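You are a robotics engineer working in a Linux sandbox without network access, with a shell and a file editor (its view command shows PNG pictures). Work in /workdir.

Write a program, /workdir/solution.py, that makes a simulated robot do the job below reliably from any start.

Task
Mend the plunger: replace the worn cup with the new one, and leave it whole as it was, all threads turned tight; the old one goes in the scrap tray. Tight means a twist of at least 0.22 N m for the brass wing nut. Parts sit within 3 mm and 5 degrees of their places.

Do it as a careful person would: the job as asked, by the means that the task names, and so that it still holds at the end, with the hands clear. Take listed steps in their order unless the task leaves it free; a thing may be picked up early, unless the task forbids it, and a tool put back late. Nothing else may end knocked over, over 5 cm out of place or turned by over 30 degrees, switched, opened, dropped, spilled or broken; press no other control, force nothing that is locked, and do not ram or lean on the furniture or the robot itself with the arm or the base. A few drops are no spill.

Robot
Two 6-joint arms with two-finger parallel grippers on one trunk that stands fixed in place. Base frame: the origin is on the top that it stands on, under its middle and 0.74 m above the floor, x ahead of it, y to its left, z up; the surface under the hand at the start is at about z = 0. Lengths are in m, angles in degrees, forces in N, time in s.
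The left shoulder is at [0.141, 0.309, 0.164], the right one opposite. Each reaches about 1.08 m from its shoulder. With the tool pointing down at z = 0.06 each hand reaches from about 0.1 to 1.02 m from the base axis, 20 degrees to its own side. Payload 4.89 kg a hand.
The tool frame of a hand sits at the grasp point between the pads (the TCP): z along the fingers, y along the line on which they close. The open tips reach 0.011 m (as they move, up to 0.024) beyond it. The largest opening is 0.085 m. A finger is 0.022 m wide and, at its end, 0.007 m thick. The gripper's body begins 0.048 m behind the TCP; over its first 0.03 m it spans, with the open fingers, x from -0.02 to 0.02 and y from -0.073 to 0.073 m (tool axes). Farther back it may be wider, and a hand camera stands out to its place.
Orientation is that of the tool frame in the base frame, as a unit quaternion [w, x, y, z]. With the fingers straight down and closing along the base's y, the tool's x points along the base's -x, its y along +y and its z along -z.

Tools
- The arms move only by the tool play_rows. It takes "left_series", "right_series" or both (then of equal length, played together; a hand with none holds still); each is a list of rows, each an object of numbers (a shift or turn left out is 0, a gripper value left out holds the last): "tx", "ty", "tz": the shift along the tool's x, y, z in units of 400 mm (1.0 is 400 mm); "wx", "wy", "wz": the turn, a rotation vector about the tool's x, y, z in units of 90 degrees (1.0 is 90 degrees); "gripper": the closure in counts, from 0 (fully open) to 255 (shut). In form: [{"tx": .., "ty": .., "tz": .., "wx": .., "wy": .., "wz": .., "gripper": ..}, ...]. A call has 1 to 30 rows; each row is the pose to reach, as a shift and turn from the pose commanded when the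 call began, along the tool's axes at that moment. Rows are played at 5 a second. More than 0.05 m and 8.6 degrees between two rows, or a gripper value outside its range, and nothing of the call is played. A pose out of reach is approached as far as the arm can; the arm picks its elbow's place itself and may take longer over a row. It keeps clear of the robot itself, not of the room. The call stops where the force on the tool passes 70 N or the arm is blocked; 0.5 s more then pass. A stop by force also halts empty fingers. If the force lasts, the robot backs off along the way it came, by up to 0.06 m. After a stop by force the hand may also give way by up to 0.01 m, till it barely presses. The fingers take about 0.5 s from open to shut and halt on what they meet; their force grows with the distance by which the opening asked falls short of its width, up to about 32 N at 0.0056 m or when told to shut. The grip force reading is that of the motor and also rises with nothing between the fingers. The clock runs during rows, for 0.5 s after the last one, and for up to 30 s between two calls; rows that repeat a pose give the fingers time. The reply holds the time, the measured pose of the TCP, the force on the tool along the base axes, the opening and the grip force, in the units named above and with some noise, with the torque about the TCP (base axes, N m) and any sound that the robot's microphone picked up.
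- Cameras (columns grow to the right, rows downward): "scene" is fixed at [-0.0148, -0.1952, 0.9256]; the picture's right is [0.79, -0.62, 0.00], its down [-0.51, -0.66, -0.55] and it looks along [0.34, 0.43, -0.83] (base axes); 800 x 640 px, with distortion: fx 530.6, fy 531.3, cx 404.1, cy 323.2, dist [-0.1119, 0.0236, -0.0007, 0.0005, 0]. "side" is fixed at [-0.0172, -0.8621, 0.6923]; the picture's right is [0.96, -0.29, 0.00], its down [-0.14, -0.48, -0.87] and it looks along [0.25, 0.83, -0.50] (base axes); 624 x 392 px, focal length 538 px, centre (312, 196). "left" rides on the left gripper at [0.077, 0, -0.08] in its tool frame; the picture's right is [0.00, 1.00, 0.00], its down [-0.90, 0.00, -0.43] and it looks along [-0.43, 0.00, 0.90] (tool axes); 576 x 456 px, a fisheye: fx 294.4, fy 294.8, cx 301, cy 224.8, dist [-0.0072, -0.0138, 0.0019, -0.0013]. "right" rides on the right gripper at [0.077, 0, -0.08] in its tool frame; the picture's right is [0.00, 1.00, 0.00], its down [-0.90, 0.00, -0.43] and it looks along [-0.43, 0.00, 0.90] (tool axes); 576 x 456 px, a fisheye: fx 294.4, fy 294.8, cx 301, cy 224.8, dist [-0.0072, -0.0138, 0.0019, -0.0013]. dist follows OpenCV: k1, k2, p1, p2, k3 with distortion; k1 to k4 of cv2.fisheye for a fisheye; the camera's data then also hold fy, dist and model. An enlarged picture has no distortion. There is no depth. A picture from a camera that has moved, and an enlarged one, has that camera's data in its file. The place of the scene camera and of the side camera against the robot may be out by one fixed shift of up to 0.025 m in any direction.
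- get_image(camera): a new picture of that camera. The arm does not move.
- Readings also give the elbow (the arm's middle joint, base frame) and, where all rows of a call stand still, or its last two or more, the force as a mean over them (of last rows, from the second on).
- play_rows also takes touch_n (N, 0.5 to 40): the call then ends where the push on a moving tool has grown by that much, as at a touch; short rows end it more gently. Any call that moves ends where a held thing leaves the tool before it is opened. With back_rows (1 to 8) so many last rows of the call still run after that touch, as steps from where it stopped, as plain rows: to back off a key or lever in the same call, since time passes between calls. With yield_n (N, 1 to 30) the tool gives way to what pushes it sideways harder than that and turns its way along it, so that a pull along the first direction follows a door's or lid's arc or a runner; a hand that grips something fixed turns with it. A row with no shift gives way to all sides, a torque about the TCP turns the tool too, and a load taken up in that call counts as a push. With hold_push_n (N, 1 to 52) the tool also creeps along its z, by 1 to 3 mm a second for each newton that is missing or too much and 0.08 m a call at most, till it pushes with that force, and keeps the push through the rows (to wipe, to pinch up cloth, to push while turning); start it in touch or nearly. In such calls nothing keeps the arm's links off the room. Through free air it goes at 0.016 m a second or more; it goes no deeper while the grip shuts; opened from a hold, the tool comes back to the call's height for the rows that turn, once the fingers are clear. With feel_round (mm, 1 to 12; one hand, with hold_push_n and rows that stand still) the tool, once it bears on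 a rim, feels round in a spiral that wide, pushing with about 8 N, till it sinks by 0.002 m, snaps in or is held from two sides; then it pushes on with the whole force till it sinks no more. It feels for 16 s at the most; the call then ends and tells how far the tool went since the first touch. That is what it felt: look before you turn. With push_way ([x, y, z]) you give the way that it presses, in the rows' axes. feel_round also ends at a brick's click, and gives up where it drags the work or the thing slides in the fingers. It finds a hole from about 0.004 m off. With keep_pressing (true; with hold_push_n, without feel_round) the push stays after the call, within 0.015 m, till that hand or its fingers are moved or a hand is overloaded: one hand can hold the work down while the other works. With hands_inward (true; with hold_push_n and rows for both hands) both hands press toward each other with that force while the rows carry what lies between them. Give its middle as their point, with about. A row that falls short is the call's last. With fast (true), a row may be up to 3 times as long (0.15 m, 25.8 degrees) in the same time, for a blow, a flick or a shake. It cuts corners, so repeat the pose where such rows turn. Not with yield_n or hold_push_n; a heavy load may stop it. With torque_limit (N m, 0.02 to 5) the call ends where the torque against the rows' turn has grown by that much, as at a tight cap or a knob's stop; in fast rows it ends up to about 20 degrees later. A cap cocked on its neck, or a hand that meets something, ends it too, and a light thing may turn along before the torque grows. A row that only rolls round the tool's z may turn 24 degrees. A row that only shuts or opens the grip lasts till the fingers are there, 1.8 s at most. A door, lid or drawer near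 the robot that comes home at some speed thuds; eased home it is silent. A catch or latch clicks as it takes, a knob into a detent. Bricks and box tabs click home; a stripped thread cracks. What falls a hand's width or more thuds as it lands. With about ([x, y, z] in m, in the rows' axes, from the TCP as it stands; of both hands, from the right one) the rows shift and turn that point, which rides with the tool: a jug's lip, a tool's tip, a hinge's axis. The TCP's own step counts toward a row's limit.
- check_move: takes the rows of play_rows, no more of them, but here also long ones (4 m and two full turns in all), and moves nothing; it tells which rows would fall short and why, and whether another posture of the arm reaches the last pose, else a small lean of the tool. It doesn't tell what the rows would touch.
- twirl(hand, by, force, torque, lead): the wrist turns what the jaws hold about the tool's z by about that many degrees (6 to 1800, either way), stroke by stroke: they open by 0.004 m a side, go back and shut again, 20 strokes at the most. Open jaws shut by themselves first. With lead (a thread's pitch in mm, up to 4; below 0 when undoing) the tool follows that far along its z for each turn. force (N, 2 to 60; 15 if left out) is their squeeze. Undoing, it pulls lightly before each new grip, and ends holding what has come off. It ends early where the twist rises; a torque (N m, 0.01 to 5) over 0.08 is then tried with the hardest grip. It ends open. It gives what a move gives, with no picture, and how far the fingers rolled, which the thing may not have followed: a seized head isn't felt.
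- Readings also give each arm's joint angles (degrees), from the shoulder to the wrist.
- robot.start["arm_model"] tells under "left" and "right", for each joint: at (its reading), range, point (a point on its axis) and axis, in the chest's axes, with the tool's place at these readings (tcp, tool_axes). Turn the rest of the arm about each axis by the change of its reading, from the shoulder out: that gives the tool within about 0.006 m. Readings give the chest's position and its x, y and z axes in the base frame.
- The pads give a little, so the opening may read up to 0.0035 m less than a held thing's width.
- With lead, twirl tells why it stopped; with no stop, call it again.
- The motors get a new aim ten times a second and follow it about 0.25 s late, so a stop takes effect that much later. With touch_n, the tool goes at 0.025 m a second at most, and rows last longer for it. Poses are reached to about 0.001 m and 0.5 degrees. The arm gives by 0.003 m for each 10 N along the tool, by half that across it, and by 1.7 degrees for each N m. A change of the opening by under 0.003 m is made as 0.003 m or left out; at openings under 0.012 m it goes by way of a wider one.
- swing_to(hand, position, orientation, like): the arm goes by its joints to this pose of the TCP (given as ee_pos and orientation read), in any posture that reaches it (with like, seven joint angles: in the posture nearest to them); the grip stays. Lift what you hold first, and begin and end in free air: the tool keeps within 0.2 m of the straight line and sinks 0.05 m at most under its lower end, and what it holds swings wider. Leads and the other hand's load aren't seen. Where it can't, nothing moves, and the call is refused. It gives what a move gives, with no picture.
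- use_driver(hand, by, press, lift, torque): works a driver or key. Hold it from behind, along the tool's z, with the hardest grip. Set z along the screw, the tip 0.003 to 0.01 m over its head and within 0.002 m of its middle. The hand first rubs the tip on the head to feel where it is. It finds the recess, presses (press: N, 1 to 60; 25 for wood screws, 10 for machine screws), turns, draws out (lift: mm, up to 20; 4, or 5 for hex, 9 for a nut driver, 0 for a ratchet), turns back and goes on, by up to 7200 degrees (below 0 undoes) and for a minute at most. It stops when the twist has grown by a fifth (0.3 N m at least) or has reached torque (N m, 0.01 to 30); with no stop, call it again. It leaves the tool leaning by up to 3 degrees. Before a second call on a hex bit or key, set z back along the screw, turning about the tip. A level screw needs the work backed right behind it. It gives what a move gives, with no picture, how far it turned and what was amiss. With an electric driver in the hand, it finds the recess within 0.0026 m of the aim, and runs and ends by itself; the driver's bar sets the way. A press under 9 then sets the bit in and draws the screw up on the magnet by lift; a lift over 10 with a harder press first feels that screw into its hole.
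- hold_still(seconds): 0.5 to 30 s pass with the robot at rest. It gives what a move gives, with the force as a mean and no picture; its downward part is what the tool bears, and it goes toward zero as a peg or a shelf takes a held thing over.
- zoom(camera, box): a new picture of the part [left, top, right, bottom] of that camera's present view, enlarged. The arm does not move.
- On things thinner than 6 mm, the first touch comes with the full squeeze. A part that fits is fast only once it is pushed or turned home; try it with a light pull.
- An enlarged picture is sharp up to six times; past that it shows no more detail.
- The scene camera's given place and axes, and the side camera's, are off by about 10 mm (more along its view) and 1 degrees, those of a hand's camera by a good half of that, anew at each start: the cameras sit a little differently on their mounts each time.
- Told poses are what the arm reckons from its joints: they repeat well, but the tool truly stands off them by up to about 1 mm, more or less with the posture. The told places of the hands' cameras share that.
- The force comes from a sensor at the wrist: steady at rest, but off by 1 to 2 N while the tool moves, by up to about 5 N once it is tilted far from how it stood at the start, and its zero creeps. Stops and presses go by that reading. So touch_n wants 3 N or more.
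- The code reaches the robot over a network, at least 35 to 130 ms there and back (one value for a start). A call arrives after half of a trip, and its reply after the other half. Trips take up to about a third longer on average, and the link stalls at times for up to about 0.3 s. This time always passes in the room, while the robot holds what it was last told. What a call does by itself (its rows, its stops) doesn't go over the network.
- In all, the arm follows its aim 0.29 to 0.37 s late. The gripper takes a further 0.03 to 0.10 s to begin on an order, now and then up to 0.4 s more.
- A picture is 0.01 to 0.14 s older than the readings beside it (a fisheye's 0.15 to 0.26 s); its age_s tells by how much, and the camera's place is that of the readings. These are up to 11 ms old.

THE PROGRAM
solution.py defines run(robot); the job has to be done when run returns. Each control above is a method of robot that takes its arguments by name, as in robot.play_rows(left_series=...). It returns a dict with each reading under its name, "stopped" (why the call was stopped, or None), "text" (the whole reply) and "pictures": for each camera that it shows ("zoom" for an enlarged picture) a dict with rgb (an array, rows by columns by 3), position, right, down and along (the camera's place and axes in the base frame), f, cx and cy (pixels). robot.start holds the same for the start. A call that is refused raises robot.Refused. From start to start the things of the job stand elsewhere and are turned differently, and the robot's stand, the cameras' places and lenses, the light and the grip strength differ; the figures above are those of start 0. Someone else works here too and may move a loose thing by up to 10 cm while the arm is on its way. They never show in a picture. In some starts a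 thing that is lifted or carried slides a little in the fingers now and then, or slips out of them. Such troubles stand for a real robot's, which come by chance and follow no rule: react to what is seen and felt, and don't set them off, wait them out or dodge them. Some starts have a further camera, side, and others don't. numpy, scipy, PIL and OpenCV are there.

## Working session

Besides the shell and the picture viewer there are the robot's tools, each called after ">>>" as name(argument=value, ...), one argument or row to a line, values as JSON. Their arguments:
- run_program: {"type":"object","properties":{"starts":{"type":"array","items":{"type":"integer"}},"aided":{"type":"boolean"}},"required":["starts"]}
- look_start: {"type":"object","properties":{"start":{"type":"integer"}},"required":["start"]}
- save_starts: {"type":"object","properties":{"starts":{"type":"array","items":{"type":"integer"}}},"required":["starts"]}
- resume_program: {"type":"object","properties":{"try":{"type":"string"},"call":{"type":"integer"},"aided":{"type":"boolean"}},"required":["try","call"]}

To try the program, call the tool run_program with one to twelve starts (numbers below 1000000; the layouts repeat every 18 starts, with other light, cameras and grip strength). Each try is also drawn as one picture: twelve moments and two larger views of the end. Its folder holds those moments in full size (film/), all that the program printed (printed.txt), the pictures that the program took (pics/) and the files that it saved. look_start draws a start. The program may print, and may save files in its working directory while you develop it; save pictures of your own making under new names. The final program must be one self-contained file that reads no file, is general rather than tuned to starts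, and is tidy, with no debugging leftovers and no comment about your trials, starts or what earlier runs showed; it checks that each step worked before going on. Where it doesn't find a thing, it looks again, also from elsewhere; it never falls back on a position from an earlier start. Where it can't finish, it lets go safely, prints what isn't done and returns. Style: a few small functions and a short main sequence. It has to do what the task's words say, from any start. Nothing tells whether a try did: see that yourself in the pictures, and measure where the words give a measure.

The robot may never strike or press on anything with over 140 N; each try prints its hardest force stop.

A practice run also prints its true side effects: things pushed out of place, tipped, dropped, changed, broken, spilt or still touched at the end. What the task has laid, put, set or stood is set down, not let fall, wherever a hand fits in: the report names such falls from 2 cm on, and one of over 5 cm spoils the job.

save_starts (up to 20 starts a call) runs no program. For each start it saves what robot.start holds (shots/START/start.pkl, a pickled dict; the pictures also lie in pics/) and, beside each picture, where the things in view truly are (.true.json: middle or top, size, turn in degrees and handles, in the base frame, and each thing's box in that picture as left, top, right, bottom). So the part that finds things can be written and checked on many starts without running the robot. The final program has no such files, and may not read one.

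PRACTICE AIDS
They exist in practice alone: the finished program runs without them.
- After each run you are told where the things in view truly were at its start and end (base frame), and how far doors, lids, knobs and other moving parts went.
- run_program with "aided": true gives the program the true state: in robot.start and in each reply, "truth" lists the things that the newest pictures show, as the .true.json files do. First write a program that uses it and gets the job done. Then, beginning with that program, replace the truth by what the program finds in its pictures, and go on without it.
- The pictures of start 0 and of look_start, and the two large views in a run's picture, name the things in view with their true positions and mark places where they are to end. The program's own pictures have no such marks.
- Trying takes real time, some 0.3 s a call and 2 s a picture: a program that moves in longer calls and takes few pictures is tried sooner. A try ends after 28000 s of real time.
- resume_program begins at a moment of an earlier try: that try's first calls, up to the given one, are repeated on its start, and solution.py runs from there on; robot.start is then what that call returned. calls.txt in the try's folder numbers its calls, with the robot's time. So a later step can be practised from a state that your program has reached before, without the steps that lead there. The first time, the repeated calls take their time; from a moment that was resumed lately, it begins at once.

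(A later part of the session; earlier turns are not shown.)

```bash
cd /workdir; awk 'length>100 {print FILENAME": "FNR": "$0}' dev/core.py; wc -l dev/core.py; cat dev/mk.sh; sed -n 1,330p dev/core.py
```

```text
dev/core.py: 624:         self.lying[part] = max(strays, key=lambda at: count_at(at, strays) - count_at(at, self.tried))
dev/core.py: 638:         last, z = self.lying.get(part, self.stem), TUMBLED_MIDDLE if part in self.lying else part.perch
1020 dev/core.py
cd /workdir; cat dev/core.py dev/dbg.py $@ > solution.py; python3 -m py_compile solution.py && echo built
"""Mend the pump plunger: take it apart, scrap the worn cup and build it up with the new one.

The right arm does the work and looks with its hand camera; the left arm is parked aside.
Lengths are in m, angles in degrees. A pose is (x, y, z, yaw, lean): the TCP, the heading of
the tool's x and the lean about its y. A part's foot is the middle of its underside.
"""
from collections import namedtuple
from itertools import chain, combinations, islice, product

import cv2
import numpy as np
from scipy.optimize import least_squares, minimize
from scipy.spatial import ConvexHull, cKDTree
from scipy.spatial.transform import Rotation

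# edges: circles seen from above, as (radius, height over the foot); width: between the jaws;
# shut: the opening asked to hold it; tips: the fingertips over the foot; seat: the height of
# its foot on the stem; perch: the height of its middle if it is caught askew on the stem;
# oval: the share by which it is squashed.
Part = namedtuple("Part", "name colour edges radius height width shut tips seat perch oval",
                  defaults=(0.113, 0))
WORN_CUP = Part("worn cup", "dark", ((0.0285, 0.017), (0.01025, 0.004), (0.02545, 0.017)),
                radius=0.0285, height=0.017, width=0.057, shut=0.05, tips=0.0022, seat=0.066)
NEW_CUP = WORN_CUP._replace(name="new cup", colour="tan")
FOLLOWER = Part("follower", "brass", ((0.017, 0.028), (0.01025, 0.028), (0.0225, 0.0065)),
                radius=0.0225, height=0.028, width=0.034, shut=0, tips=0.014, seat=0.07)
RING = Part("valve ring", "red", ((0.025, 0.012), (0.01025, 0.012)),
            radius=0.025, height=0.012, width=0.05, shut=0.045, tips=0.0017, seat=0.098)
NUT = Part("wing nut", "brass", ((0.016, 0.014), (0.0065, 0.014)),
           radius=0.027, height=0.026, width=0.03, shut=0, tips=0.003, seat=0.11, perch=0.137)
PARTS = WORN_CUP, NEW_CUP, FOLLOWER, RING, NUT
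HELD_RING = RING._replace(oval=0.03)
NUT_ON_STEM = NUT._replace(edges=NUT.edges + ((0.0052, 0.014), (0.025, 0)))

STEM_TOP, PITCH = 0.124, 0.00175
TIGHT = 0.35  # N m: the 0.22 that is asked for, and a margin for the sensor
WING_RIDGE = (0.019, 0.017), (0.021, 0.019), (0.023, 0.021), (0.025, 0.024)  # radius, height
WING_ASKEW = 22.5  # the jaws meet flats of the nut's hub at this angle to its wings
TUMBLED_MIDDLE = 0.019  # about so high is the middle of a part that lies on its side
MAST = (0, 0), 0.055  # the middle and the radius of its foot
ROOM_BEHIND = 0.35  # the wrist goes no farther beyond the plunger, for the wall behind the table
TRAY_SIZE, TRAY_RIM, TRAY_FLOOR = np.array([0.11, 0.15]), 0.03, 0.004
LEAFLET_WIDTH, LEAFLET_HEIGHT, LEAFLET_SLOPE = 0.42, 0.265, np.tan(np.radians(30))
HUES = {"red": (-20, 14), "tan": (14, 36), "brass": (34, 62), "blue": (195, 245)}

TRAVEL, HIGH = 0.2, 0.32  # the hand and its load pass over the plunger, and over the leaflet
YAWS, LEANS = np.arange(105, 376, 15), (0, 15, -15, 30, -30, 45)
TIPPINGS = (-35, 55), (50, -35), (-15, 55), (20, -35), (0, 55)  # leans to grip and to set down
LOOKOUTS = np.array([(0.19, -0.04, 0.36, 180, 0), (0.19, 0.08, 0.36, 180, 0),
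                     (0.19, 0.20, 0.36, 180, 0), (0.16, 0.18, 0.33, 330, 0),
                     (0.22, -0.08, 0.33, 330, 0), (0.34, -0.05, 0.38, 220, 0)])
# Boxes round the shut tips, fingers, body, flange and camera: middle and half size, in tool axes.
HAND = np.array([[(0, 0, 0.0035), (0.011, 0.008, 0.0185)],
                 [(0, 0, -0.024), (0.014, 0.022, 0.016)],
                 [(0, 0, -0.0575), (0.02, 0.073, 0.0225)],
                 [(0, 0, -0.1625), (0.04, 0.06, 0.0875)],
                 [(0.0675, 0, -0.0875), (0.0375, 0.025, 0.0275)]])
UP, FLAT, NOTHING = np.array([0, 0, 1.0]), np.array([1, 1, 0.0]), np.zeros((0, 3))


class Setback(Exception):
    """A step went wrong and may be tried again. met: where the hand met something unseen."""

    def __init__(self, what, met=NOTHING):
        super().__init__(what)
        self.met = met


def apart(a, b):
    """The distance between places, as seen from above."""
    return np.linalg.norm(np.array(a)[..., :2] - np.array(b)[..., :2], axis=-1)


def count_at(place, places):
    return sum(apart(place, other) < 0.015 for other in places)


def circle(radius, height, count=48):
    angles = np.linspace(0, 2 * np.pi, count, endpoint=False)
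    return np.column_stack([radius * np.cos(angles), radius * np.sin(angles), [height] * count])


# ------------------------------------------------------------------------------------- moving

def tool_axes(yaw, lean=0):
    return Rotation.from_euler("ZXY", [yaw, 180, lean], degrees=True).as_matrix()


def heading_of(way):
    return np.degrees(np.arctan2(way[1], way[0]))


def between(start, goal, step, turn):
    """Evenly spaced poses from start to goal, at most step and turn apart."""
    change = goal - start
    count = int(np.ceil(max(np.linalg.norm(change[:3]) / step, np.hypot(*change[3:]) / turn, 1)))
    return [start + change * (k + 1) / count for k in range(count)]


class Arm:
    """An arm with its last readings, the pose that it was last told and the part that it holds."""

    def __init__(self, robot, side):
        self.robot, self.side = robot, side
        self.base = np.array(robot.start["arm_model"][side]["point"][0][:2])
        self.pose = np.array([0, 0, 0, 180, 0.0])
        self.held, self.load, self.hang, self.asked_gap = None, np.zeros(3), 0, 0
        self.most_x = np.inf
        self.read(robot.start)
        self.start_from_here()

    def read(self, reply):
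        self.position, self.torque, self.joints, self.gap, turn = (
            np.array(reply[f"{self.side}_{key}"])
            for key in ("ee_pos", "ft_torque", "joint angles", "gripper_width", "orientation"))
        self.axes = Rotation.from_quat(np.roll(turn, -1)).as_matrix()

    def start_from_here(self):
        """After a stop, rows count from where the tool stands."""
        yaw = heading_of(self.axes[:, 1]) + 90
        yaw += 360 * round((self.pose[3] - yaw) / 360)
        lean = 5 * round(np.degrees(np.arcsin(self.axes[2, 0])) / 5)
        self.pose, self.told_axes = np.array([*self.position, yaw, lean]), self.axes

    @property
    def foot(self):
        """The foot of the part that was last gripped: hang under the tool's point load."""
        return self.position + self.axes @ self.load - UP * self.hang

    @foot.setter
    def foot(self, place):
        self.load, self.hang = (place - self.position) @ self.axes, 0

    def rows(self, poses):
        rows, turn = [], np.zeros(3)
        for pose in poses:
            shift = (pose[:3] - self.pose[:3]) @ self.told_axes / 0.4
            short = Rotation.from_matrix(self.told_axes.T @ tool_axes(*pose[3:])).as_rotvec(True)
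            long = short * (1 - 360 / max(np.linalg.norm(short), 1e-9))
            turn = short if np.linalg.norm(short - turn) <= np.linalg.norm(long - turn) else long
            numbers = np.concatenate([shift, turn / 90]).tolist()
            rows.append(dict(zip(("tx", "ty", "tz", "wx", "wy", "wz"), numbers)))
        return rows

    def play(self, rows, goal, **options):
        """Play rows that end at goal. Returns whether they were cut short."""
        reply = self.robot.play_rows(**{f"{self.side}_series": rows}, **options)
        halted = bool(reply["stopped"]) or "out of reach" in reply["text"]
        self.read(reply)
        if halted:
            self.pose = (self.pose + goal) / 2
            self.start_from_here()
        else:
            self.pose, self.told_axes = goal, tool_axes(*goal[3:])
        if self.held and (self.gap < self.asked_gap + 0.001 or "left the tool" in reply["text"]):
            part, self.held = self.held, None
            raise Setback(f"the {part.name} slipped out of the fingers")
        return halted

    def play_poses(self, poses, most, **options):
        stretches = (poses[first:first + most] for first in range(0, len(poses), most))
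        return any(self.play(self.rows(some), some[-1], **options) for some in stretches)

    def move(self, goal):
        """Go straight through free air and come to rest."""
        poses = between(self.pose, np.array(goal, float), 0.045, 8)
        if self.play_poses(poses + poses[-1:] * 2, 20):
            raise Setback("the arm was held up on its way")

    def shift(self, by):
        self.move(self.pose + [*by, 0, 0])

    def rise(self, z=TRAVEL):
        if self.pose[2] < z - 0.001:
            self.shift(UP * (z - self.pose[2]))

    def feel(self, by, touch=4):
        """Go slowly by that shift. Returns whether a touch ended the move."""
        poses = between(self.pose, self.pose + [*by, 0, 0], 0.005, 8)
        return self.play_poses(poses, 30, touch_n=touch)

    def roll(self, by, lead=0, rate=22.5, **options):
        """Turn an upright tool, rising by lead in a full turn. Returns whether it was stopped."""
        count, rise = int(np.ceil(abs(by) / rate)), lead * by / 360
        rows = [dict(wz=-by * k / count / 90, tz=-rise * k / count / 0.4)
                for k in range(1, count + 1)]
        return self.play(rows, self.pose + [0, 0, rise, by, 0], **options)

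    def grip(self, gap):
        self.asked_gap = gap
        row = dict(self.rows([self.pose])[0], gripper=255 * (1 - gap / 0.085))
        return self.play([row], self.pose)

    def release(self, gap):
        self.held = None
        self.grip(gap)

    def route(self, goal, height, least_x, cramped):
        """Corners of a way to goal: up, across and down.

        The hand turns at the end that has more room, or with cramped at the other one.
        """
        corners = np.array([self.pose] * 3 + [goal] * 3, float)
        corners[:-1, 2] = max(height, self.pose[2], goal[2])
        corners[1:4, 0] = np.maximum(corners[1:4, 0], least_x)
        first, last = (apart(corners[k], [(0, 0), self.base * [1, -1]]).min() for k in (1, 3))
        turning = slice(3, 5) if (first >= last) != cramped else slice(0, 3)
        corners[2, turning] = corners[3, turning]
        return corners

    def poses_along(self, corners, step, turn):
        legs = zip([self.pose, *corners], corners)
        return [pose for start, end in legs for pose in between(start, end, step, turn)]

    def reaches(self, corners):
        rows = self.rows(self.poses_along(corners, 0.5, 45))
        reply = self.robot.check_move(**{f"{self.side}_series": rows})
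        return "every row is in reach" in reply["text"]

    def keeps_off(self, corners, obstacles):
        """Whether a route passes the points by 0.01, or at least as widely as at its ends."""
        poses = self.poses_along(corners, 0.03, 15)
        rooms = [self.clearance(pose, self.gap, obstacles) for pose in poses]
        return min(rooms) > min(0.01, rooms[0] - 0.001, rooms[-1] - 0.001)

    def follow(self, corners):
        for corner in corners:
            if abs(corner[3] - self.pose[3]) > 20 and corner[4] == self.pose[4] == 0:
                self.roll(corner[3] - self.pose[3])
            if np.abs(corner - self.pose).max() > 0.0005:
                self.move(corner)

    def wrist(self, pose):
        """The middles of the wrist's housings at a pose."""
        along = tool_axes(*pose[3:])[:, 2]
        middle = pose[:3] - 0.242 * along
        aside = np.degrees(np.arcsin(min(1, 0.134 / apart(middle, self.base))))
        right = tool_axes(heading_of(middle[:2] - self.base) - aside)[:, 1]
        out = np.cross(right, along)
        joint = middle - 0.1 * out / np.linalg.norm(out)
        return np.array([middle, joint, joint + 0.065 * right, joint + 0.13 * right])

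    def clearance(self, pose, gap, obstacles):
        """How far hand and wrist keep off points, table and wall; below 0 they meet."""
        points = (obstacles[:, None] - pose[:3]) @ tool_axes(*pose[3:])
        outside = np.abs(points - HAND[:, 0]) - HAND[:, 1]
        outside[:, :2, 1] -= gap / 2
        wrist = self.wrist(pose)
        to_wrist = np.linalg.norm(obstacles[:, None] - wrist, axis=2) - 0.06
        to_room = min(wrist[:, 2].min() - 0.07, self.most_x - wrist[:, 0].max())
        return np.hstack([outside.max(2), to_wrist]).min(initial=to_room)


# ------------------------------------------------------------------------------------- seeing

Blob = namedtuple("Blob", "middle area points")


def sample(image, pixels):
    values = cv2.remap(image, np.float32(pixels), None, cv2.INTER_LINEAR)
    return values.reshape(*pixels.shape[:2], -1)


def table_grey(picture):
    rgb = picture["rgb"].reshape(-1, 3) + 8.0
    return np.median(rgb[rgb.min(1) > 70], axis=0)


class View:
    """A picture and its camera.

    mount: the camera's true shift and turn from its told place; grey: the table's colour in it.
    """

    def __init__(self, picture, mount, grey=None):
        told = np.column_stack([picture[key] for key in ("right", "down", "along")])
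        self.picture, self.grey = picture, grey
        self.axes = told @ Rotation.from_rotvec(mount[3:]).as_matrix()
        self.place = picture["position"] + told @ mount[:3]
        self.focal = np.array([picture["f"], picture.get("fy", picture["f"])])
        self.centre = np.array([picture["cx"], picture["cy"]])
        self.fisheye = [*picture["dist"][::-1], 1] if picture.get("model") == "fisheye" else None

    def pixels(self, points):
        seen = (points - self.place) @ self.axes
        if self.fisheye is None:
            return seen[..., :2] / seen[..., 2:] * self.focal + self.centre
        off = np.linalg.norm(seen[..., :2], axis=-1, keepdims=True) + 1e-9
        angle = np.minimum(np.arctan2(off, seen[..., 2:]), 1.5)
        bent = angle * np.polyval(self.fisheye, angle ** 2)
        return seen[..., :2] / off * bent * self.focal + self.centre

    def rays(self, pixels):
        """Directions in which pixels of the fisheye look."""
        flat = (np.reshape(pixels, (-1, 2)) - self.centre) / self.focal
        angle = off = np.linalg.norm(flat, axis=1, keepdims=True) + 1e-9
        for _ in range(6):
            angle = off / np.polyval(self.fisheye, angle ** 2)
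        return np.hstack([flat / off * np.sin(angle), np.cos(angle)]) @ self.axes.T

    def shows(self, colour, points):
        """For a grid of points, how far the picture has that colour at each (0 to 1)."""
        rgb = (cv2.GaussianBlur(np.float32(self.picture["rgb"]), (0, 0), 0.8) + 8) / self.grey
        hue, saturation, value = cv2.split(cv2.cvtColor(np.float32(rgb), cv2.COLOR_RGB2HSV))
        if colour == "dark":
            mask = (value < 0.6) & (saturation < 0.4)
        else:
            low, high = HUES[colour]
            mask = ((hue - low) % 360 < high - low) & (saturation > 0.35)
        return sample(np.float32(mask), self.pixels(points))[..., 0]

    def blobs(self, colour, z, where=lambda places: True, cell=0.002):
        """Patches of a colour, as they would lie over the table at height z."""
        x, y = np.mgrid[-0.16:0.6:cell, -0.4:0.5:cell]
        plane = np.dstack([x, y, np.full_like(x, z)])
        found = np.uint8((self.shows(colour, plane) > 0.5) & where(plane))
        for operation, size in ((cv2.MORPH_OPEN, 3), (cv2.MORPH_CLOSE, 5)):
            found = cv2.morphologyEx(found, operation, np.ones((size, size), np.uint8))
        count, labels = cv2.connectedComponents(found)
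        patches = (plane[labels == k] for k in range(1, count))
        return [Blob(p.mean(0), len(p) * cell ** 2, p) for p in patches if len(p) > 40]


def edge_meter(view, part, blur):
    """Gives a function that tells, for feet of the part, how clearly each edge point shows."""
    smooth = cv2.GaussianBlur(np.log(np.float32(view.picture["rgb"]) + 30), (0, 0), blur)
    slopes = np.array([cv2.Sobel(smooth, -1, 1, 0), cv2.Sobel(smooth, -1, 0, 1)])
    slopes /= 2.5 * np.median(np.sqrt((slopes ** 2).sum((0, 3))))
    points = np.vstack([circle(*edge) for edge in part.edges])
    points -= part.oval * np.outer(points @ view.axes[:, 0], view.axes[:, 0])
```

```bash
cd /workdir; sed -n 330,700p dev/core.py
```

```text
    points -= part.oval * np.outer(points @ view.axes[:, 0], view.axes[:, 0])
    onward = points + 0.01 * np.cross(UP, points)

    def meter(feet):
        pixels = view.pixels(feet[:, None] + points)
        way = view.pixels(feet[:, None] + onward) - pixels
        way /= np.linalg.norm(way, axis=2, keepdims=True)
        du, dv = sample(slopes[0], pixels), sample(slopes[1], pixels)
        across = ((du * way[..., 1:] - dv * way[..., :1]) ** 2).sum(2)
        along = ((du * way[..., :1] + dv * way[..., 1:]) ** 2).sum(2)
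        return np.log((1 + across) / (1 + 4 * along))
    return meter


def fit_edges(view, part, guess, reach, depth):
    """The foot of the upright part within reach and depth of guess; None if it doesn't show."""
    ray = (guess - view.place) / (guess - view.place)[2]
    aside, deeper = np.arange(-reach, reach, 0.0008), np.arange(-depth, depth + 1e-6, 0.003)
    feet = np.array([guess + (x, y, 0) + d * ray for x, y, d in product(aside, aside, deeper)])
    rough, fine = edge_meter(view, part, 2.5), edge_meter(view, part, 1.3)
    scores = np.concatenate([rough(some).mean(1) for some in np.array_split(feet, 20)])
    simplex = feet[scores.argmax()] + np.vstack([np.zeros(3), 0.0005 * np.eye(3)])
    foot = minimize(lambda foot: -fine(foot[None]).mean(), simplex[0], method="Nelder-Mead",
                    options=dict(initial_simplex=simplex, xatol=1e-5, fatol=1e-3)).x
    shown = (fine(foot[None]) > 1).reshape(len(part.edges), -1).mean(1)
    return foot if shown.min() > 0.22 and shown.mean() > 0.52 else None


def wing_heading(view, foot):
    """The direction of the nut's wings."""
    wings = np.stack([circle(side * r, z, 180) for side in (1, -1) for r, z in WING_RIDGE], axis=1)
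    brass = view.shows("brass", foot + wings).mean(1)
    headings = 2 * np.flatnonzero(brass > brass.max() - 0.15)
    return np.angle(np.exp(2j * np.radians(headings)).sum(), deg=True) / 2


def top_heading(view, part, middle):
    """The direction from foot to top of a part that lies on its side."""
    wings = [circle(*point, 2) for point in 3 * WING_RIDGE if part is NUT]
    outline = np.vstack([circle(*edge, 12) for edge in part.edges] + wings) - UP * part.height / 2
    turns = Rotation.from_euler("ZYZ", [(way, 90, 90) for way in range(0, 360, 5)], degrees=True)
    return 5 * view.shows(part.colour, middle + [t.apply(outline) for t in turns]).mean(1).argmax()


def solve_mount(sights):
    """The camera's mount and the nut's foot, from sights (picture, foot in the camera's axes)."""
    def misfit(unknown):
        errors = [unknown[:3] / 0.008, unknown[3:6] / 0.01]
        for picture, seen in sights:
            view = View(picture, unknown[:6])
            error = ([*unknown[6:], NUT.seat] - view.place) @ view.axes - seen
            errors.append((error - 0.7 * seen * (error @ seen) / (seen @ seen)) / 0.0002)
        return np.concatenate(errors)
    found = least_squares(misfit, np.zeros(8), x_scale=0.01, loss="soft_l1").x
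    return found[:6], np.array([*found[6:], NUT.seat])


def raised_points(views):
    """Points above the table, triangulated from features that two views share."""
    sift = cv2.SIFT_create(contrastThreshold=0.02)
    seen = [(view, *sift.detectAndCompute(np.ascontiguousarray(view.picture["rgb"]), None))
            for view in views]
    points = [NOTHING]
    for (a, keys_a, marks_a), (b, keys_b, marks_b) in combinations(seen, 2):
        pairs = [m for m, n in cv2.BFMatcher().knnMatch(marks_a, marks_b, k=2)
                 if m.distance < 0.8 * n.distance]
        rays_a = a.rays([keys_a[m.queryIdx].pt for m in pairs])
        rays_b = b.rays([keys_b[m.trainIdx].pt for m in pairs])
        across, baseline = np.cross(rays_a, rays_b), b.place - a.place
        sine = np.linalg.norm(across, axis=1) + 1e-9
        far = (np.cross(baseline, rays_b) * across).sum(1) / sine ** 2
        good = (sine > 0.1) & (np.abs(across @ baseline) / sine < 0.004)
        points.append((a.place + rays_a * far[:, None])[good])
    points = np.vstack(points)
    return points[(points[:, 2] > 0.015) & (points[:, 2] < LEAFLET_HEIGHT)]


def find_leaflet(views):
    """Points all over the leaflet's sloping face; none if it isn't seen."""
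    points, best = raised_points(views), (20, None, None, None)
    for heading in range(-80, 81):
        back, side = tool_axes(heading).T[:2]
        lower_edge = points @ back - points[:, 2] * LEAFLET_SLOPE
        for on in np.abs(lower_edge - lower_edge[::5, None]) < 0.005:
            if on.sum() > best[0]:
                best = on.sum(), heading, lower_edge[on].mean(), points[on] @ side
    _, heading, edge, spread = best
    if heading is None:
        return NOTHING
    back, side = tool_axes(heading).T[:2]
    first, last = np.percentile(spread, [2, 98])
    ends = min(first, last - LEAFLET_WIDTH), max(last, first + LEAFLET_WIDTH)
    return np.array([(edge + z * LEAFLET_SLOPE) * back + s * side + z * UP
                     for s in np.arange(*ends, 0.01) for z in np.arange(0, LEAFLET_HEIGHT, 0.01)])


class Eye:
    """The hand camera of an arm, with the last view that it took."""

    def __init__(self, arm):
        self.arm, self.mount = arm, np.zeros(6)
        self.first = arm.robot.start["pictures"][arm.side], arm.position, arm.axes
        self.view = View(self.first[0], self.mount, table_grey(self.first[0]))

    def wide(self):
        picture = self.arm.robot.get_image(camera=self.arm.side)["pictures"][self.arm.side]
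        self.view = View(picture, self.mount, table_grey(picture))
        return self.view

    def box_round(self, points):
        """The box round points in the camera's present view; None if much of it is cut off."""
        picture, position, axes = self.first
        in_hand = (points - self.arm.position) @ self.arm.axes
        pixels = View(picture, self.mount).pixels(position + in_hand @ axes.T)
        box = np.clip([pixels.min(0), pixels.max(0)], 0, picture["rgb"].shape[1::-1]).astype(int)
        return box.ravel().tolist() if (box[1] - box[0] > 0.6 * np.ptp(pixels, 0)).all() else None

    def locate(self, part, guess, reach=0.012, depth=0.012):
        """Look closely at the part. Returns its foot, or None if it doesn't stand there."""
        box = self.box_round(guess + circle(part.radius + reach + 0.008, part.height / 2))
        if box is None:
            return None
        picture = self.arm.robot.zoom(camera=self.arm.side, box=box)["pictures"]["zoom"]
        self.view = View(picture, self.mount, self.view.grey)
        return fit_edges(self.view, part, guess, reach, depth)


# -------------------------------------------------------------------------- what stands where

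class Bench:
    """The arms, and what has been seen of the things on the table."""

    def __init__(self, robot):
        self.arm, self.idle_arm = Arm(robot, "right"), Arm(robot, "left")
        self.eye = Eye(self.arm)
        self.stem = self.tray = None
        self.leaflet = self.stand = self.tray_rim = self.met = NOTHING
        self.lying = {}  # the feet of the parts that are neither on the stem nor in the hand
        self.tried = []  # places where the part that is wanted could not be taken or set down

    def column(self, radius):
        """Points round the plunger, once it has been found. Above its parts it is slim."""
        if self.stem is None:
            return NOTHING
        top = max(0.066 if part in self.lying else part.seat + part.height for part in PARTS)
        return self.stem + np.vstack([circle(radius if z < top + 0.015 else 0.01, z, 16)
                                      for z in np.arange(0.03, 0.14, 0.015)])

    def low_things(self, part):
        """Points on the stand, the tray, what the hand has met and all parts but that one."""
        parts = [foot + circle(other.radius, z, 16) for other, foot in self.lying.items()
                 for z in (0.005, other.height) if other is not part]
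        return np.vstack([self.stand, self.tray_rim, self.met, *parts])

    def travel(self, goal, above=0):
        """Go to so far above goal, straight or out round the mast. Returns whether it could."""
        for cramped, least_x in product((False, True), (-1, 0.2)):
            routes = (self.arm.route(goal, z, least_x, cramped) for z in (TRAVEL, HIGH))
            corners = next((way for way in routes if self.arm.keeps_off(way, self.leaflet)), None)
            if corners is not None and self.arm.reaches(corners):
                corners[-1, 2] += above
                self.arm.follow(corners)
                return True
        return False

    def go_to_best(self, poses, part, above=0, brush=False):
        """Go above the roomiest, most upright and nearest pose in reach; return it, or None.

        With brush, and for want of better, the pose may be one that touches low things.
        """
        arm, tall = self.arm, self.leaflet
        if apart(poses[0], self.stem) > 0.03:
            tall = np.vstack([tall, self.column(WORN_CUP.radius)])
        to_tall, to_low = (np.array([arm.clearance(pose, open_gap(part), things) for pose in poses])
                           for things in (tall, self.low_things(part)))
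        rooms = np.minimum(to_tall, to_low)
        costs = np.interp(rooms, (-0.02, 0.004, 0.02), (500, 16, 0))
        costs += [abs(pose[4]) + abs(pose[3] - arm.pose[3]) / 50 for pose in poses]
        roomy = (poses[k] for k in costs.argsort() if (to_tall if brush else rooms)[k] > 0.002)
        return next((pose for pose in roomy if self.travel(pose, above)), None)

    def approach(self, poses, part, above=0):
        pose = self.go_to_best(poses, part, above, brush=True)
        if pose is None:
            raise Setback(f"the hand has no room or reach at the {part.name}")
        return pose

    def free_spots(self, part, wanted=0.07):
        """Places on the table with room round them, those near the plunger and in front first."""
        spots = self.stem + np.vstack([circle(r, 0, 24) for r in np.arange(0.11, 0.24, 0.025)])
        things = np.vstack([self.low_things(part), self.leaflet - (0.02, 0, 0), *self.tried])
        room = cKDTree(things[:, :2]).query(spots[:, :2])[0]
        for middle, radius in (((0, 0), 0.1), (self.idle_arm.base, 0.13), (self.tray, 0.07)):
            room = np.minimum(room, apart(spots, middle) - radius)
        remote = 0.15 * apart(spots, self.stem) + 0.3 * np.maximum(0.13 - spots[:, 0], 0)
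        return [spots[k] for k in np.argsort(remote - np.minimum(room, wanted)) if room[k] > 0.04]

    def views(self, place=None):
        """Wide views: from straight above a place, then from one lookout after the other."""
        if place is not None:
            poses = [np.array([*(place - 0.075 * tool_axes(yaw)[:, 0])[:2], TRAVEL + 0.02, yaw, 0])
                     for yaw in YAWS[::2]]
            if self.go_to_best(poses, WORN_CUP) is not None:
                yield self.eye.wide()
        for pose in LOOKOUTS:
            if self.travel(pose):
                yield self.eye.wide()

    def patches(self, view, colour, z, areas, *where):
        """Blobs of a fitting area, but for drawings on the leaflet and, low down, the plunger."""
        plunger = [self.column(radius) for radius in (0.006, 0.02) if z < 0.1]
        known = cKDTree(np.vstack([self.leaflet, *plunger]))
        depths = np.linspace(0, view.place[2] / (view.place[2] - z), 100)[:, None]
        return [blob for blob in view.blobs(colour, z, *where) if areas[0] < blob.area < areas[1]
                and known.query(view.place + depths * (blob.middle - view.place))[0].min() > 0.009]

    def plungers(self, view):
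        """Middles of brass nuts that stand over a blue stand."""
        nuts = [blob.middle for blob in self.patches(view, "brass", STEM_TOP, (0.0005, 0.002))]
        return [nut for nut in nuts
                if view.shows("blue", nut * FLAT + circle(0.035, 0.012)[None]).mean() > 0.25]

    def find_tray(self, views):
        """Take the tray's place from the first of some views that shows it whole."""
        for view in views:
            for blob in self.patches(view, "red", TRAY_RIM * 0.8, (0.008, 0.025)):
                box = cv2.minAreaRect(np.float32(blob.points[:, :2]))
                if np.abs(np.sort(box[1]) - TRAY_SIZE).max() < 0.015:
                    corners = np.column_stack([cv2.boxPoints(box), [TRAY_RIM] * 4])
                    self.tray_rim = np.vstack(np.linspace(corners, np.roll(corners, 1, axis=0), 16))
                    self.tray = np.array([*box[0], TRAY_FLOOR])
                    return
        raise Setback("the scrap tray is not to be seen")

    def beyond_rim(self, places):
        """How far places are outside the tray; below 0 they are in it."""
        walls = ConvexHull(self.tray_rim[:, :2]).equations
        return (places[..., :2] @ walls[:, :2].T + walls[:, 2]).max(-1)

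    def on_stem(self, part):
        """The part's foot if it is the top one on the stem; None after looks from two sides."""
        arm = self.arm
        arm.rise()
        away = apart(arm.pose, self.stem) > 0.03 or arm.pose[2] > TRAVEL + 0.03 or arm.pose[4]
        for turn in (0, 60):
            if turn or away:
                yaws = YAWS[np.abs(YAWS - arm.pose[3]) >= turn]
                self.approach([np.array([*self.stem[:2], TRAVEL, yaw, 0]) for yaw in yaws], part)
            foot = self.eye.locate(part, self.stem + UP * (part.seat + 0.006), reach=0.006)
            if foot is not None and apart(foot, self.stem) < 0.006:
                return foot
        return None

    def perched(self, part):
        """Whether the part is caught askew on the stem."""
        return any(apart(blob.middle, self.stem) < 0.025 and blob.area > 0.6 * part.width ** 2
                   for view in islice(self.views(self.stem), 1)
                   for blob in self.sightings(view, part, part.perch))

    def standing(self, part, guess):
        """The part's foot if it stands upright on the table, in the tray or on the stand."""
        foot = self.eye.locate(part, guess * FLAT + UP * 0.003)
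        highest = 0.03 if apart(guess, self.stem) < 0.07 else 0.008
        if foot is None or not -0.008 < foot[2] < highest:
            return None
        self.lying[part] = foot
        return foot

    def sightings(self, view, part, z):
        """Blobs that could be the part. The red ring is looked for outside the red tray."""
        blobs = self.patches(view, part.colour, z, (0.0003, 0.005),
                             lambda places: part is not RING or self.beyond_rim(places) > 0.008)
        return [blob for blob in blobs if apart(blob.points, blob.middle).max() < 0.045]

    def guesses(self, view, part, last):
        """Places where the view shows the part's colour, those near its last place first."""
        taken = [(foot, other.radius + 0.003) for other, foot in self.lying.items()]
        places = [blob.middle * FLAT for blob in self.sightings(view, part, part.height / 2)]
        places = [place for place in places
                  if all(apart(place, middle) > radius for middle, radius in [*taken, MAST])]
        return sorted(places, key=lambda place: apart(place, last))[:4]

    def on_table(self, part, last):
        """Look from here, then from elsewhere. The part's foot, or None if it lies tumbled."""
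        self.lying.pop(part, None)
        strays = []
        for view in chain([self.eye.wide()], self.views(last)):
            for guess in self.guesses(view, part, last):
                if self.standing(part, guess) is not None:
                    return self.lying[part]
                if apart(guess, last) < 0.28:
                    strays.append(guess)
        if not strays:
            raise Setback(f"the {part.name} is not to be seen")
        self.lying[part] = max(strays, key=lambda at: count_at(at, strays) - count_at(at, self.tried))
        return None

    def find(self, part):
        """The part's foot, on the stem or on the table; None if it is perched or tumbled."""
        last = self.lying.get(part, self.arm.position)
        if part not in self.lying:
            foot = self.on_stem(part)
            if foot is not None or self.perched(part):
                return foot
        return self.on_table(part, last)

    def attitude(self, part):
        """The middle of a tumbled or perched part, and the heading from its foot to its top."""
        last, z = self.lying.get(part, self.stem), TUMBLED_MIDDLE if part in self.lying else part.perch
        for view in self.views(last):
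            for blob in self.sightings(view, part, z):
                whole = apart(blob.points, blob.middle).max() < part.radius + 0.007
                if whole and apart(blob.middle, last) < 0.035:
                    return blob.middle, top_heading(view, part, blob.middle)
        self.tried.append(last)
        raise Setback(f"the {part.name} cannot be made out")


def calibrate(bench, foot):
    """Look at the nut from all round and from two heights, to learn the camera's mount."""
    eye, sights = bench.eye, []
    for z, yaw in ((0.22, 180), (0.22, 270), (0.22, 360), (0.16, 360), (0.16, 250), (0.16, 140)):
        if bench.travel([*foot[:2], z, yaw, 0]):
            reach, depth = (0.018, 0.027) if len(sights) < 2 else (0.005, 0.006)
            seen = eye.locate(NUT_ON_STEM, foot, reach, depth)
            if seen is not None:
                sights.append((eye.view.picture, (seen - eye.view.place) @ eye.view.axes))
                eye.mount, foot = solve_mount(sights)
    if len(sights) < 4:
        raise Setback("the wing nut cannot be made out")
    bench.stem, bench.arm.most_x = foot * FLAT, foot[0] + ROOM_BEHIND


# ----------------------------------------------------------------------------- handling parts

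def open_gap(part):
    return 2 * part.radius + 0.018


def grip_pose(part, foot, yaw, lean):
    """The pose whose fingertips close on the part."""
    reach = np.interp(part.width, [0.032, 0.050, 0.057], [0.0234, 0.0208, 0.0193])
    tips = foot + UP * (part.tips + 0.011 * abs(np.sin(np.radians(lean))))
    return np.array([*(tips - reach * tool_axes(yaw, lean)[:, 2]), yaw, lean])


def carrying(arm, foot, yaw, lean=None):
    """The pose that puts the held part's foot at a place; another lean tips the part over."""
    lean = arm.pose[4] if lean is None else lean
    return np.array([*(foot + UP * arm.hang - tool_axes(yaw, lean) @ arm.load), yaw, lean])


def fingertips(arm):
    return arm.position + [(0, side * arm.gap / 2, 0.015) for side in (1, -1)] @ arm.axes.T


def yaws_like(*yaws):
    """The yaws in the wrist's range at which the jaws close the same ways as at these."""
    alike = [yaw % 180 + half for yaw in yaws for half in (0, 180, 360)]
    return [yaw for yaw in alike if YAWS[0] - 10 < yaw < YAWS[-1] + 10]


def nut_yaws(bench, foot):
    """Yaws at which the jaws meet flats of the nut that has just been looked at."""
    wings = wing_heading(bench.eye.view, foot)
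    return yaws_like(wings + WING_ASKEW, wings - WING_ASKEW)


def close_on(arm, part):
    least = max(part.width - 0.006, part.shut + 0.001)
    if arm.grip(part.shut) or not least < arm.gap < part.width + 0.003:
```

```bash
cd /workdir; sed -n 700,1030p dev/core.py; cat dev/dbg.py
```

```text
    if arm.grip(part.shut) or not least < arm.gap < part.width + 0.003:
        raise Setback(f"the fingers did not close on the {part.name}")


def grasp(bench, part, foot, yaws, leans=(0,)):
    """Go down round the part, looking again above it and beside it, and shut the fingers."""
    arm = bench.arm
    arm.grip(open_gap(part))
    poses = [grip_pose(part, foot, yaw, lean) for yaw in yaws for lean in leans]
    pose = bench.approach(poses, part, above=0.045)
    for _ in range(2):
        seen = bench.eye.locate(part, foot, depth=0.006)
        if seen is not None:
            foot = seen
        elif part in bench.lying:  # on the stem it may be in shadow, but cannot have moved
            raise Setback(f"the {part.name} is not where it was")
        if arm.feel(grip_pose(part, foot, *pose[3:])[:3] - arm.position):
            raise Setback(f"a finger met something at the {part.name}", fingertips(arm))
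    close_on(arm, part)
    arm.foot = foot


def draw_off(arm, part, height):
    if arm.feel(UP * height, 15):
        raise Setback(f"the {part.name} did not come off the stem")


def set_down(bench, spots=None, lean=None):
    """Set the held part down on the first of these spots, or of the free ones, that is in reach."""
    arm, part = bench.arm, bench.arm.held
    spots = spots or bench.free_spots(part)
    choices = ([carrying(arm, spot, yaw, lean) for yaw in YAWS] for spot in spots)
    if all(bench.go_to_best(poses, part, above=0.04) is None for poses in choices):
        raise Setback(f"there is no place in reach for the {part.name}")
    if not arm.feel(UP * -0.065, 3) or arm.foot[2] > 0.016 + 0.003 * len(bench.tried):
        bench.tried.append(arm.foot)
        raise Setback(f"the {part.name} found no table under it", fingertips(arm))
    bench.lying[part] = arm.foot * FLAT
    arm.release(open_gap(part))
    arm.rise()


def reach_for_awkward(bench, part, middle, top):
    """Go above a grip on a part that lies badly. Returns it, and the lean for setting it down.

    In the open it is a grip that can raise the part's top; between other things, any grip.
    """
    def grip(yaw, lean):
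        return np.array([*(middle - 0.008 * tool_axes(yaw, lean)[:, 2]), yaw, lean])

    if apart(bench.low_things(part), middle).min() > part.radius + 0.005:
        tippings = TIPPINGS[::-1] if part is NUT else TIPPINGS  # leaning tips miss a low wing
        for (lean, last_lean), yaw in product(tippings, yaws_like(top)):
            raises_top = (last_lean - lean) * np.cos(np.radians(yaw - top)) > 0
            if raises_top and bench.go_to_best([grip(yaw, lean)], part, above=0.06) is not None:
                return grip(yaw, lean), last_lean
    return bench.approach([grip(*turn) for turn in product(YAWS, LEANS)], part, above=0.06), None


def rearrange(bench, part):
    """Set a part that lies badly down in the open, tipped over by up to a quarter turn."""
    arm, (middle, top) = bench.arm, bench.attitude(part)
    bench.tried.append(middle)
    arm.grip(open_gap(part))
    pose, last_lean = reach_for_awkward(bench, part, middle, top)
    arm.feel(UP * -0.075)
    tips = fingertips(arm)
    if arm.position[2] > pose[2] + 0.012:
        raise Setback(f"a finger met something at the {part.name}", tips)
    arm.shift(UP * 0.0055)  # the tips move forward as they shut
    if np.ptp(np.sign(bench.beyond_rim(np.linspace(*tips)))):  # they would pinch the tray's wall
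        arm.rise(TRAY_RIM + 0.026)
    if arm.grip(0) or arm.gap < (0.005 if part in bench.lying else 0.02):
        raise Setback(f"the fingers did not close on the {part.name}", tips)
    arm.foot, arm.hang = middle, part.radius
    if bench.lying.pop(part, None) is None:
        draw_off(arm, part, 0.02)
    arm.held = part
    set_down(bench, bench.free_spots(part, 0.11), last_lean)


def find_upright(bench, part):
    """The part's foot. It is rearranged first if it lies tumbled or has twice escaped the grip."""
    for _ in range(6):
        foot = bench.find(part)
        if foot is not None and count_at(foot, bench.tried) < 2:
            return foot
        rearrange(bench, part)
    raise Setback(f"the {part.name} will not stand upright")


def take(bench, part):
    """Get the part into the hand, from the stem or from the table, and lift it."""
    arm, foot = bench.arm, find_upright(bench, part)
    if part in bench.lying:
        bench.tried.append(foot)
        grasp(bench, part, foot, nut_yaws(bench, foot) if part is NUT else YAWS, LEANS)
        del bench.lying[part], bench.tried[-1]
    elif part is NUT:
        unscrew(bench)
    else:
        grasp(bench, part, foot, YAWS)
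        draw_off(arm, part, STEM_TOP + 0.004 - foot[2])
    arm.held = part
    arm.rise()


def hold_over_stem(bench, yaws):
    """Bring the held part over the stem, going by how it is seen to sit in the fingers."""
    arm, part = bench.arm, bench.arm.held
    poses = [carrying(arm, bench.stem + UP * part.seat, yaw) for yaw in yaws]
    bench.approach(poses, part, above=STEM_TOP + 0.02 - part.seat)
    foot = bench.eye.locate(HELD_RING if part is RING else part, arm.foot)
    if foot is None:
        raise Setback(f"the {part.name} sits askew in the fingers")
    arm.foot = foot
    arm.shift(bench.stem + UP * (STEM_TOP + 0.008) - foot)


# --------------------------------------------------------------------------------- the thread

def grasp_nut(bench, way):
    """Grip the nut on the stem, with room in the wrist for half a turn (way 1 undoes it)."""
    foot = bench.on_stem(NUT)
    if foot is None:
        raise Setback("the wing nut is not on the stem")
    ideal = bench.arm.pose[3] + bench.arm.joints[6] - 90 * way
    offsets = [(yaw - ideal + 90) % 180 - 90 for yaw in nut_yaws(bench, foot)]
    grasp(bench, NUT, foot, [ideal + min(offsets, key=abs)])


def regrip(arm, way):
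    arm.grip(open_gap(NUT))
    arm.roll(-180 * way)
    close_on(arm, NUT)


def thread_holds(arm):
    """Pull lightly on the nut and see whether it stays."""
    pose, height = arm.pose, arm.position[2]
    arm.shift(UP * (height + 0.0035 - pose[2]))
    if arm.position[2] > height + 0.0012:
        return False
    arm.move(pose)
    return True


def unscrew(bench):
    """Undo the nut by half turns, until it comes off in the fingers."""
    arm = bench.arm
    grasp_nut(bench, 1)
    for half_turns in range(20):
        if arm.foot[2] > STEM_TOP - 0.006 and not thread_holds(arm):
            return
        if half_turns:
            regrip(arm, 1)
        if arm.roll(180, PITCH):
            raise Setback("the wing nut does not turn")
    raise Setback("the wing nut does not come off")


def start_thread(bench):
    """Set the nut on the stem and give it a first half turn."""
    arm = bench.arm
    take(bench, NUT)
    if arm.pose[4]:
        raise Setback("the wing nut has to be gripped anew, from straight above")
    hold_over_stem(bench, [330, 315, 345, 300])
    if arm.feel(UP * -0.012, 3) and arm.foot[2] > STEM_TOP + 0.003:
        raise Setback("the wing nut missed the stem")
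    arm.shift(UP * -0.0015)
    arm.roll(-180, 2 * PITCH, 12, torque_limit=0.15)
    if not thread_holds(arm):
        raise Setback("the thread did not take")
    arm.release(open_gap(NUT))


def run_down(bench):
    """Turn the nut down by half turns until it bears."""
    arm = bench.arm
    grasp_nut(bench, -1)
    for _ in range(20):
        near = arm.foot[2] < NUT.seat + 0.0025
        if arm.roll(-180, PITCH, 6 if near else 22.5, torque_limit=0.15):
            arm.grip(open_gap(NUT))
            return
        regrip(arm, -1)
    raise Setback("the wing nut does not come to bear")


# ---------------------------------------------------------------------------------- the steps

def park_idle_arm(bench):
    """Swing the left arm round its base, out of the right arm's way."""
    arm = bench.idle_arm
    arm.rise(0.45)
    heading = heading_of(arm.pose[:2] - arm.base)
    swing = np.linspace([heading, apart(arm.pose, arm.base)], [115, 0.42], 29)[1:]
    arm.play_poses([np.array([*(arm.base + radius * tool_axes(angle)[:2, 0]), arm.pose[2],
                              arm.pose[3] + angle - heading, 0]) for angle, radius in swing], 30)
    if arm.position[1] < arm.base[1] + 0.2:
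        raise Setback("the left arm is still in the way")


def survey(bench):
    """Find the leaflet and the plunger, calibrate the camera on it, then find tray and new cup."""
    bench.stem, views, nuts = None, [], []
    for view in bench.views():
        views.append(view)
        if len(views) >= 3:
            bench.leaflet = find_leaflet(views)
            nuts = [nut for seen in views for nut in bench.plungers(seen)]
            if nuts and len(bench.leaflet):
                break
    if not nuts:
        raise Setback("the plunger is not to be seen")
    calibrate(bench, np.median(nuts, axis=0) * FLAT + UP * NUT.seat)
    views = [View(view.picture, bench.eye.mount, view.grey) for view in views]
    bench.leaflet = find_leaflet(views)
    blue = np.vstack([blob.points for view in views for blob in view.blobs("blue", 0.012)])
    bench.stand = blue[apart(blue, bench.stem) < 0.08][::10]
    bench.find_tray(chain(views, bench.views()))
    bench.arm.rise()
    if bench.on_table(NEW_CUP, bench.stem) is None:
        raise Setback("the new cup cannot be made out")


def lay_aside(bench, part):
    take(bench, part)
    set_down(bench)


def scrap(bench, part):
    take(bench, part)
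    bench.find_tray(bench.views(bench.tray))
    set_down(bench, [bench.tray])
    bench.on_table(part, bench.lying[part])
    bench.find_tray(bench.views(bench.tray))
    if bench.beyond_rim(bench.lying[part]) > -0.01:
        raise Setback(f"the {part.name} is not in the tray")


def put_on(bench, part):
    """Slide the part down the stem to its seat."""
    arm = bench.arm
    take(bench, part)
    hold_over_stem(bench, YAWS)
    arm.feel(UP * (part.seat - 0.004 - arm.foot[2]), 7)
    if arm.foot[2] > part.seat + 0.004:
        raise Setback(f"the {part.name} did not go down the stem")
    arm.release(open_gap(part))
    foot = bench.on_stem(part)
    if foot is None or abs(foot[2] - part.seat) > 0.003:
        raise Setback(f"the {part.name} is not on its seat")


def screw_on(bench):
    """Start the nut, unless it is well on its thread, and turn it down; undo it if it jams."""
    foot = None if NUT in bench.lying else bench.on_stem(NUT)
    if foot is None or foot[2] > STEM_TOP - 0.006:
        start_thread(bench)
    run_down(bench)
    foot = bench.on_stem(NUT)
    if foot is None or foot[2] > NUT.seat + 0.0025:
        take(bench, NUT)
        raise Setback("the wing nut did not go all the way down")


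def tighten(bench):
    """Turn the nut on in small steps until two readings in a row show it tight."""
    arm = bench.arm
    grasp_nut(bench, -1)
    arm.grip(open_gap(NUT))
    zero, twists = arm.torque[2], [0]
    close_on(arm, NUT)
    while min(twists[-2:]) < TIGHT:
        if len(twists) > 90:
            raise Setback("the wing nut does not get tight")
        arm.roll(-1 if twists[-1] > 0.1 else -2)
        twists.append(arm.torque[2] - zero)
    arm.grip(open_gap(NUT))


def free_hand(bench):
    """Set down what the hand holds, or just open it, and raise it."""
    if bench.arm.held:
        set_down(bench)
    elif bench.arm.gap < 0.06:
        bench.arm.grip(open_gap(WORN_CUP))
    bench.arm.rise()


def persist(bench, aim, step, *details):
    """Do a step; after a setback begin it anew. Returns whether it got done."""
    bench.met, bench.tried = NOTHING, []
    for _ in range(12):
        try:
            free_hand(bench)
            step(bench, *details)
            return True
        except (Setback, bench.arm.robot.Refused) as trouble:
            print(f"{aim}: {trouble}")
            bench.met = getattr(trouble, "met", NOTHING)
    print(f"Not done: {aim}, and what comes after it.")
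    return False


STEPS = [("parking the left arm", park_idle_arm),
         ("finding the things", survey),
         *((f"taking off the {part.name}", lay_aside, part) for part in (NUT, RING, FOLLOWER)),
         ("scrapping the worn cup", scrap, WORN_CUP),
         *((f"putting on the {part.name}", put_on, part) for part in (NEW_CUP, FOLLOWER, RING)),
         ("screwing on the wing nut", screw_on),
         ("tightening the wing nut", tighten)]


def run(robot):
    bench = Bench(robot)
    if all(persist(bench, *step) for step in STEPS):
        print("The plunger is mended.")
    persist(bench, "clearing the hand", Bench.travel, LOOKOUTS[1])


# ======== debug wrapper
import sys as _sys, time as _time, traceback as _tb
np.set_printoptions(precision=4, suppress=True, linewidth=250)
_LOG=open('log.txt','w'); _S={'truth':{}, 'n':0, 'clock':0}
def _log(*a):
    print(*a,file=_LOG); _LOG.flush()
_print=print
def print(*a,**k):
    if 'file' not in k: _log('##',*a); a=(f"[{_S['clock']:.0f}]",*a)
    _print(*a,**k)
_NAMES={'wing nut':'brass wing nut','follower':'brass follower','valve ring':'red valve ring'}
def _truth(name):
    t=_S['truth'].get(_NAMES.get(name,name))
    return t
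def _where():
    f=_sys._getframe(2); out=[]
    while f is not None:
        n=f.f_code.co_name
        if n in('persist','_run','run'): break
        if not n.startswith(('<','_')) and n not in('play','play_poses','go_to_best','close'): out.append(n)
        f=f.f_back
    return '/'.join(out[::-1])
class _Robot:
    def __init__(s,r): s._r=r; s.start=r.start; s.Refused=r.Refused
    def __getattr__(s,name):
        f=getattr(s._r,name)
        def call(**k):
            r=f(**k); _S['n']+=1
            if 'clock' in r: _S['clock']=r['clock']
            if 'truth' in r and name in('zoom','get_image'): _S['truth']={t['name']:t for t in r['truth']}
            if name=='check_move':
                if 'every row' not in r['text']: _S['fails']=_S.get('fails',0)+1; _S['why']=r['text'][28:130]
                elif _S.get('fails'): _log('   check:',_S['fails'],'refused, last:',_S['why']); _S['fails']=0
            elif name in('zoom','get_image'):
                _log(f"  #{_S['n']} {name} {_where()} {k.get('box','')}")
            elif 'right_ee_pos' in r:
                q=r['right_orientation']; R=Rotation.from_quat([*q[1:],q[0]]).as_matrix()
                extra=[l for l in r['text'].split('\n') if not l.startswith(('left_','right_','clock','chest','right joints','left joints','head pan','stops so far','truth'))]
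                _log(f"#{_S['n']} [{r['clock']:.1f}] {_where()} p={r['right_ee_pos']} yaw={np.degrees(np.arctan2(R[0,1],-R[1,1]))%360:.1f} lean={np.degrees(np.arcsin(R[2,0])):.1f} F={r['right_ft_force']} Tz={r['right_ft_torque'][2]} w={r['right_gripper_width']} g={r['right_gripper_force']} {' | '.join(e[:110] for e in extra)}")
            return r
        return call
_fit=fit_edges
def fit_edges(view,part,guess,reach,depth,**k):
    foot=_fit(view,part,guess,reach,depth,**k); t=_truth(part.name); s=f"   FIT {part.name} guess={guess} -> {foot}"
    if foot is not None:
        s+=f" shown={(edge_meter(view,part,1.3)(foot[None,:3])>1).reshape(len(part.edges),-1).mean(1).round(2)}"
    if t:
        tf=np.array([*t['centre'][:2],t['foot_top_z'][0]])
        s+=f" TRUE {tf} tilt={t['tilt']} yaw={t['yaw']}"
        if foot is not None: s+=f" err={((foot[:3]-tf)*1000).round(1)}"
    _log(s); return foot
_wh=wing_heading
def wing_heading(*a):
    w=_wh(*a); t=_truth('wing nut'); _log(f"   WINGS {w:.1f} true {t and t['yaw']}"); return w
_fl=find_leaflet
def find_leaflet(views):
    t0=_time.process_time(); p=_fl(views); _log('   LEAFLET',len(p),p[0] if len(p) else '',p[-27] if len(p) else '',_truth('leaflet'),round(_time.process_time()-t0,1)); return p
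_sm=solve_mount
def solve_mount(s):
    m,f=_sm(s); _log('   MOUNT',m,f); return m,f
_th=top_heading
def top_heading(v,part,m):
    h=_th(v,part,m); _log('   ENDS',m,h,[(t['name'],t['centre'],t['tilt'],t['yaw']) for t in _S['truth'].values() if 'centre' in t and apart(t['centre'],m)<0.04]); return h
_run=run
def run(robot):
    try: _run(_Robot(robot))
    except Exception:
        _log(_tb.format_exc()); _print(_tb.format_exc()[-700:])
```

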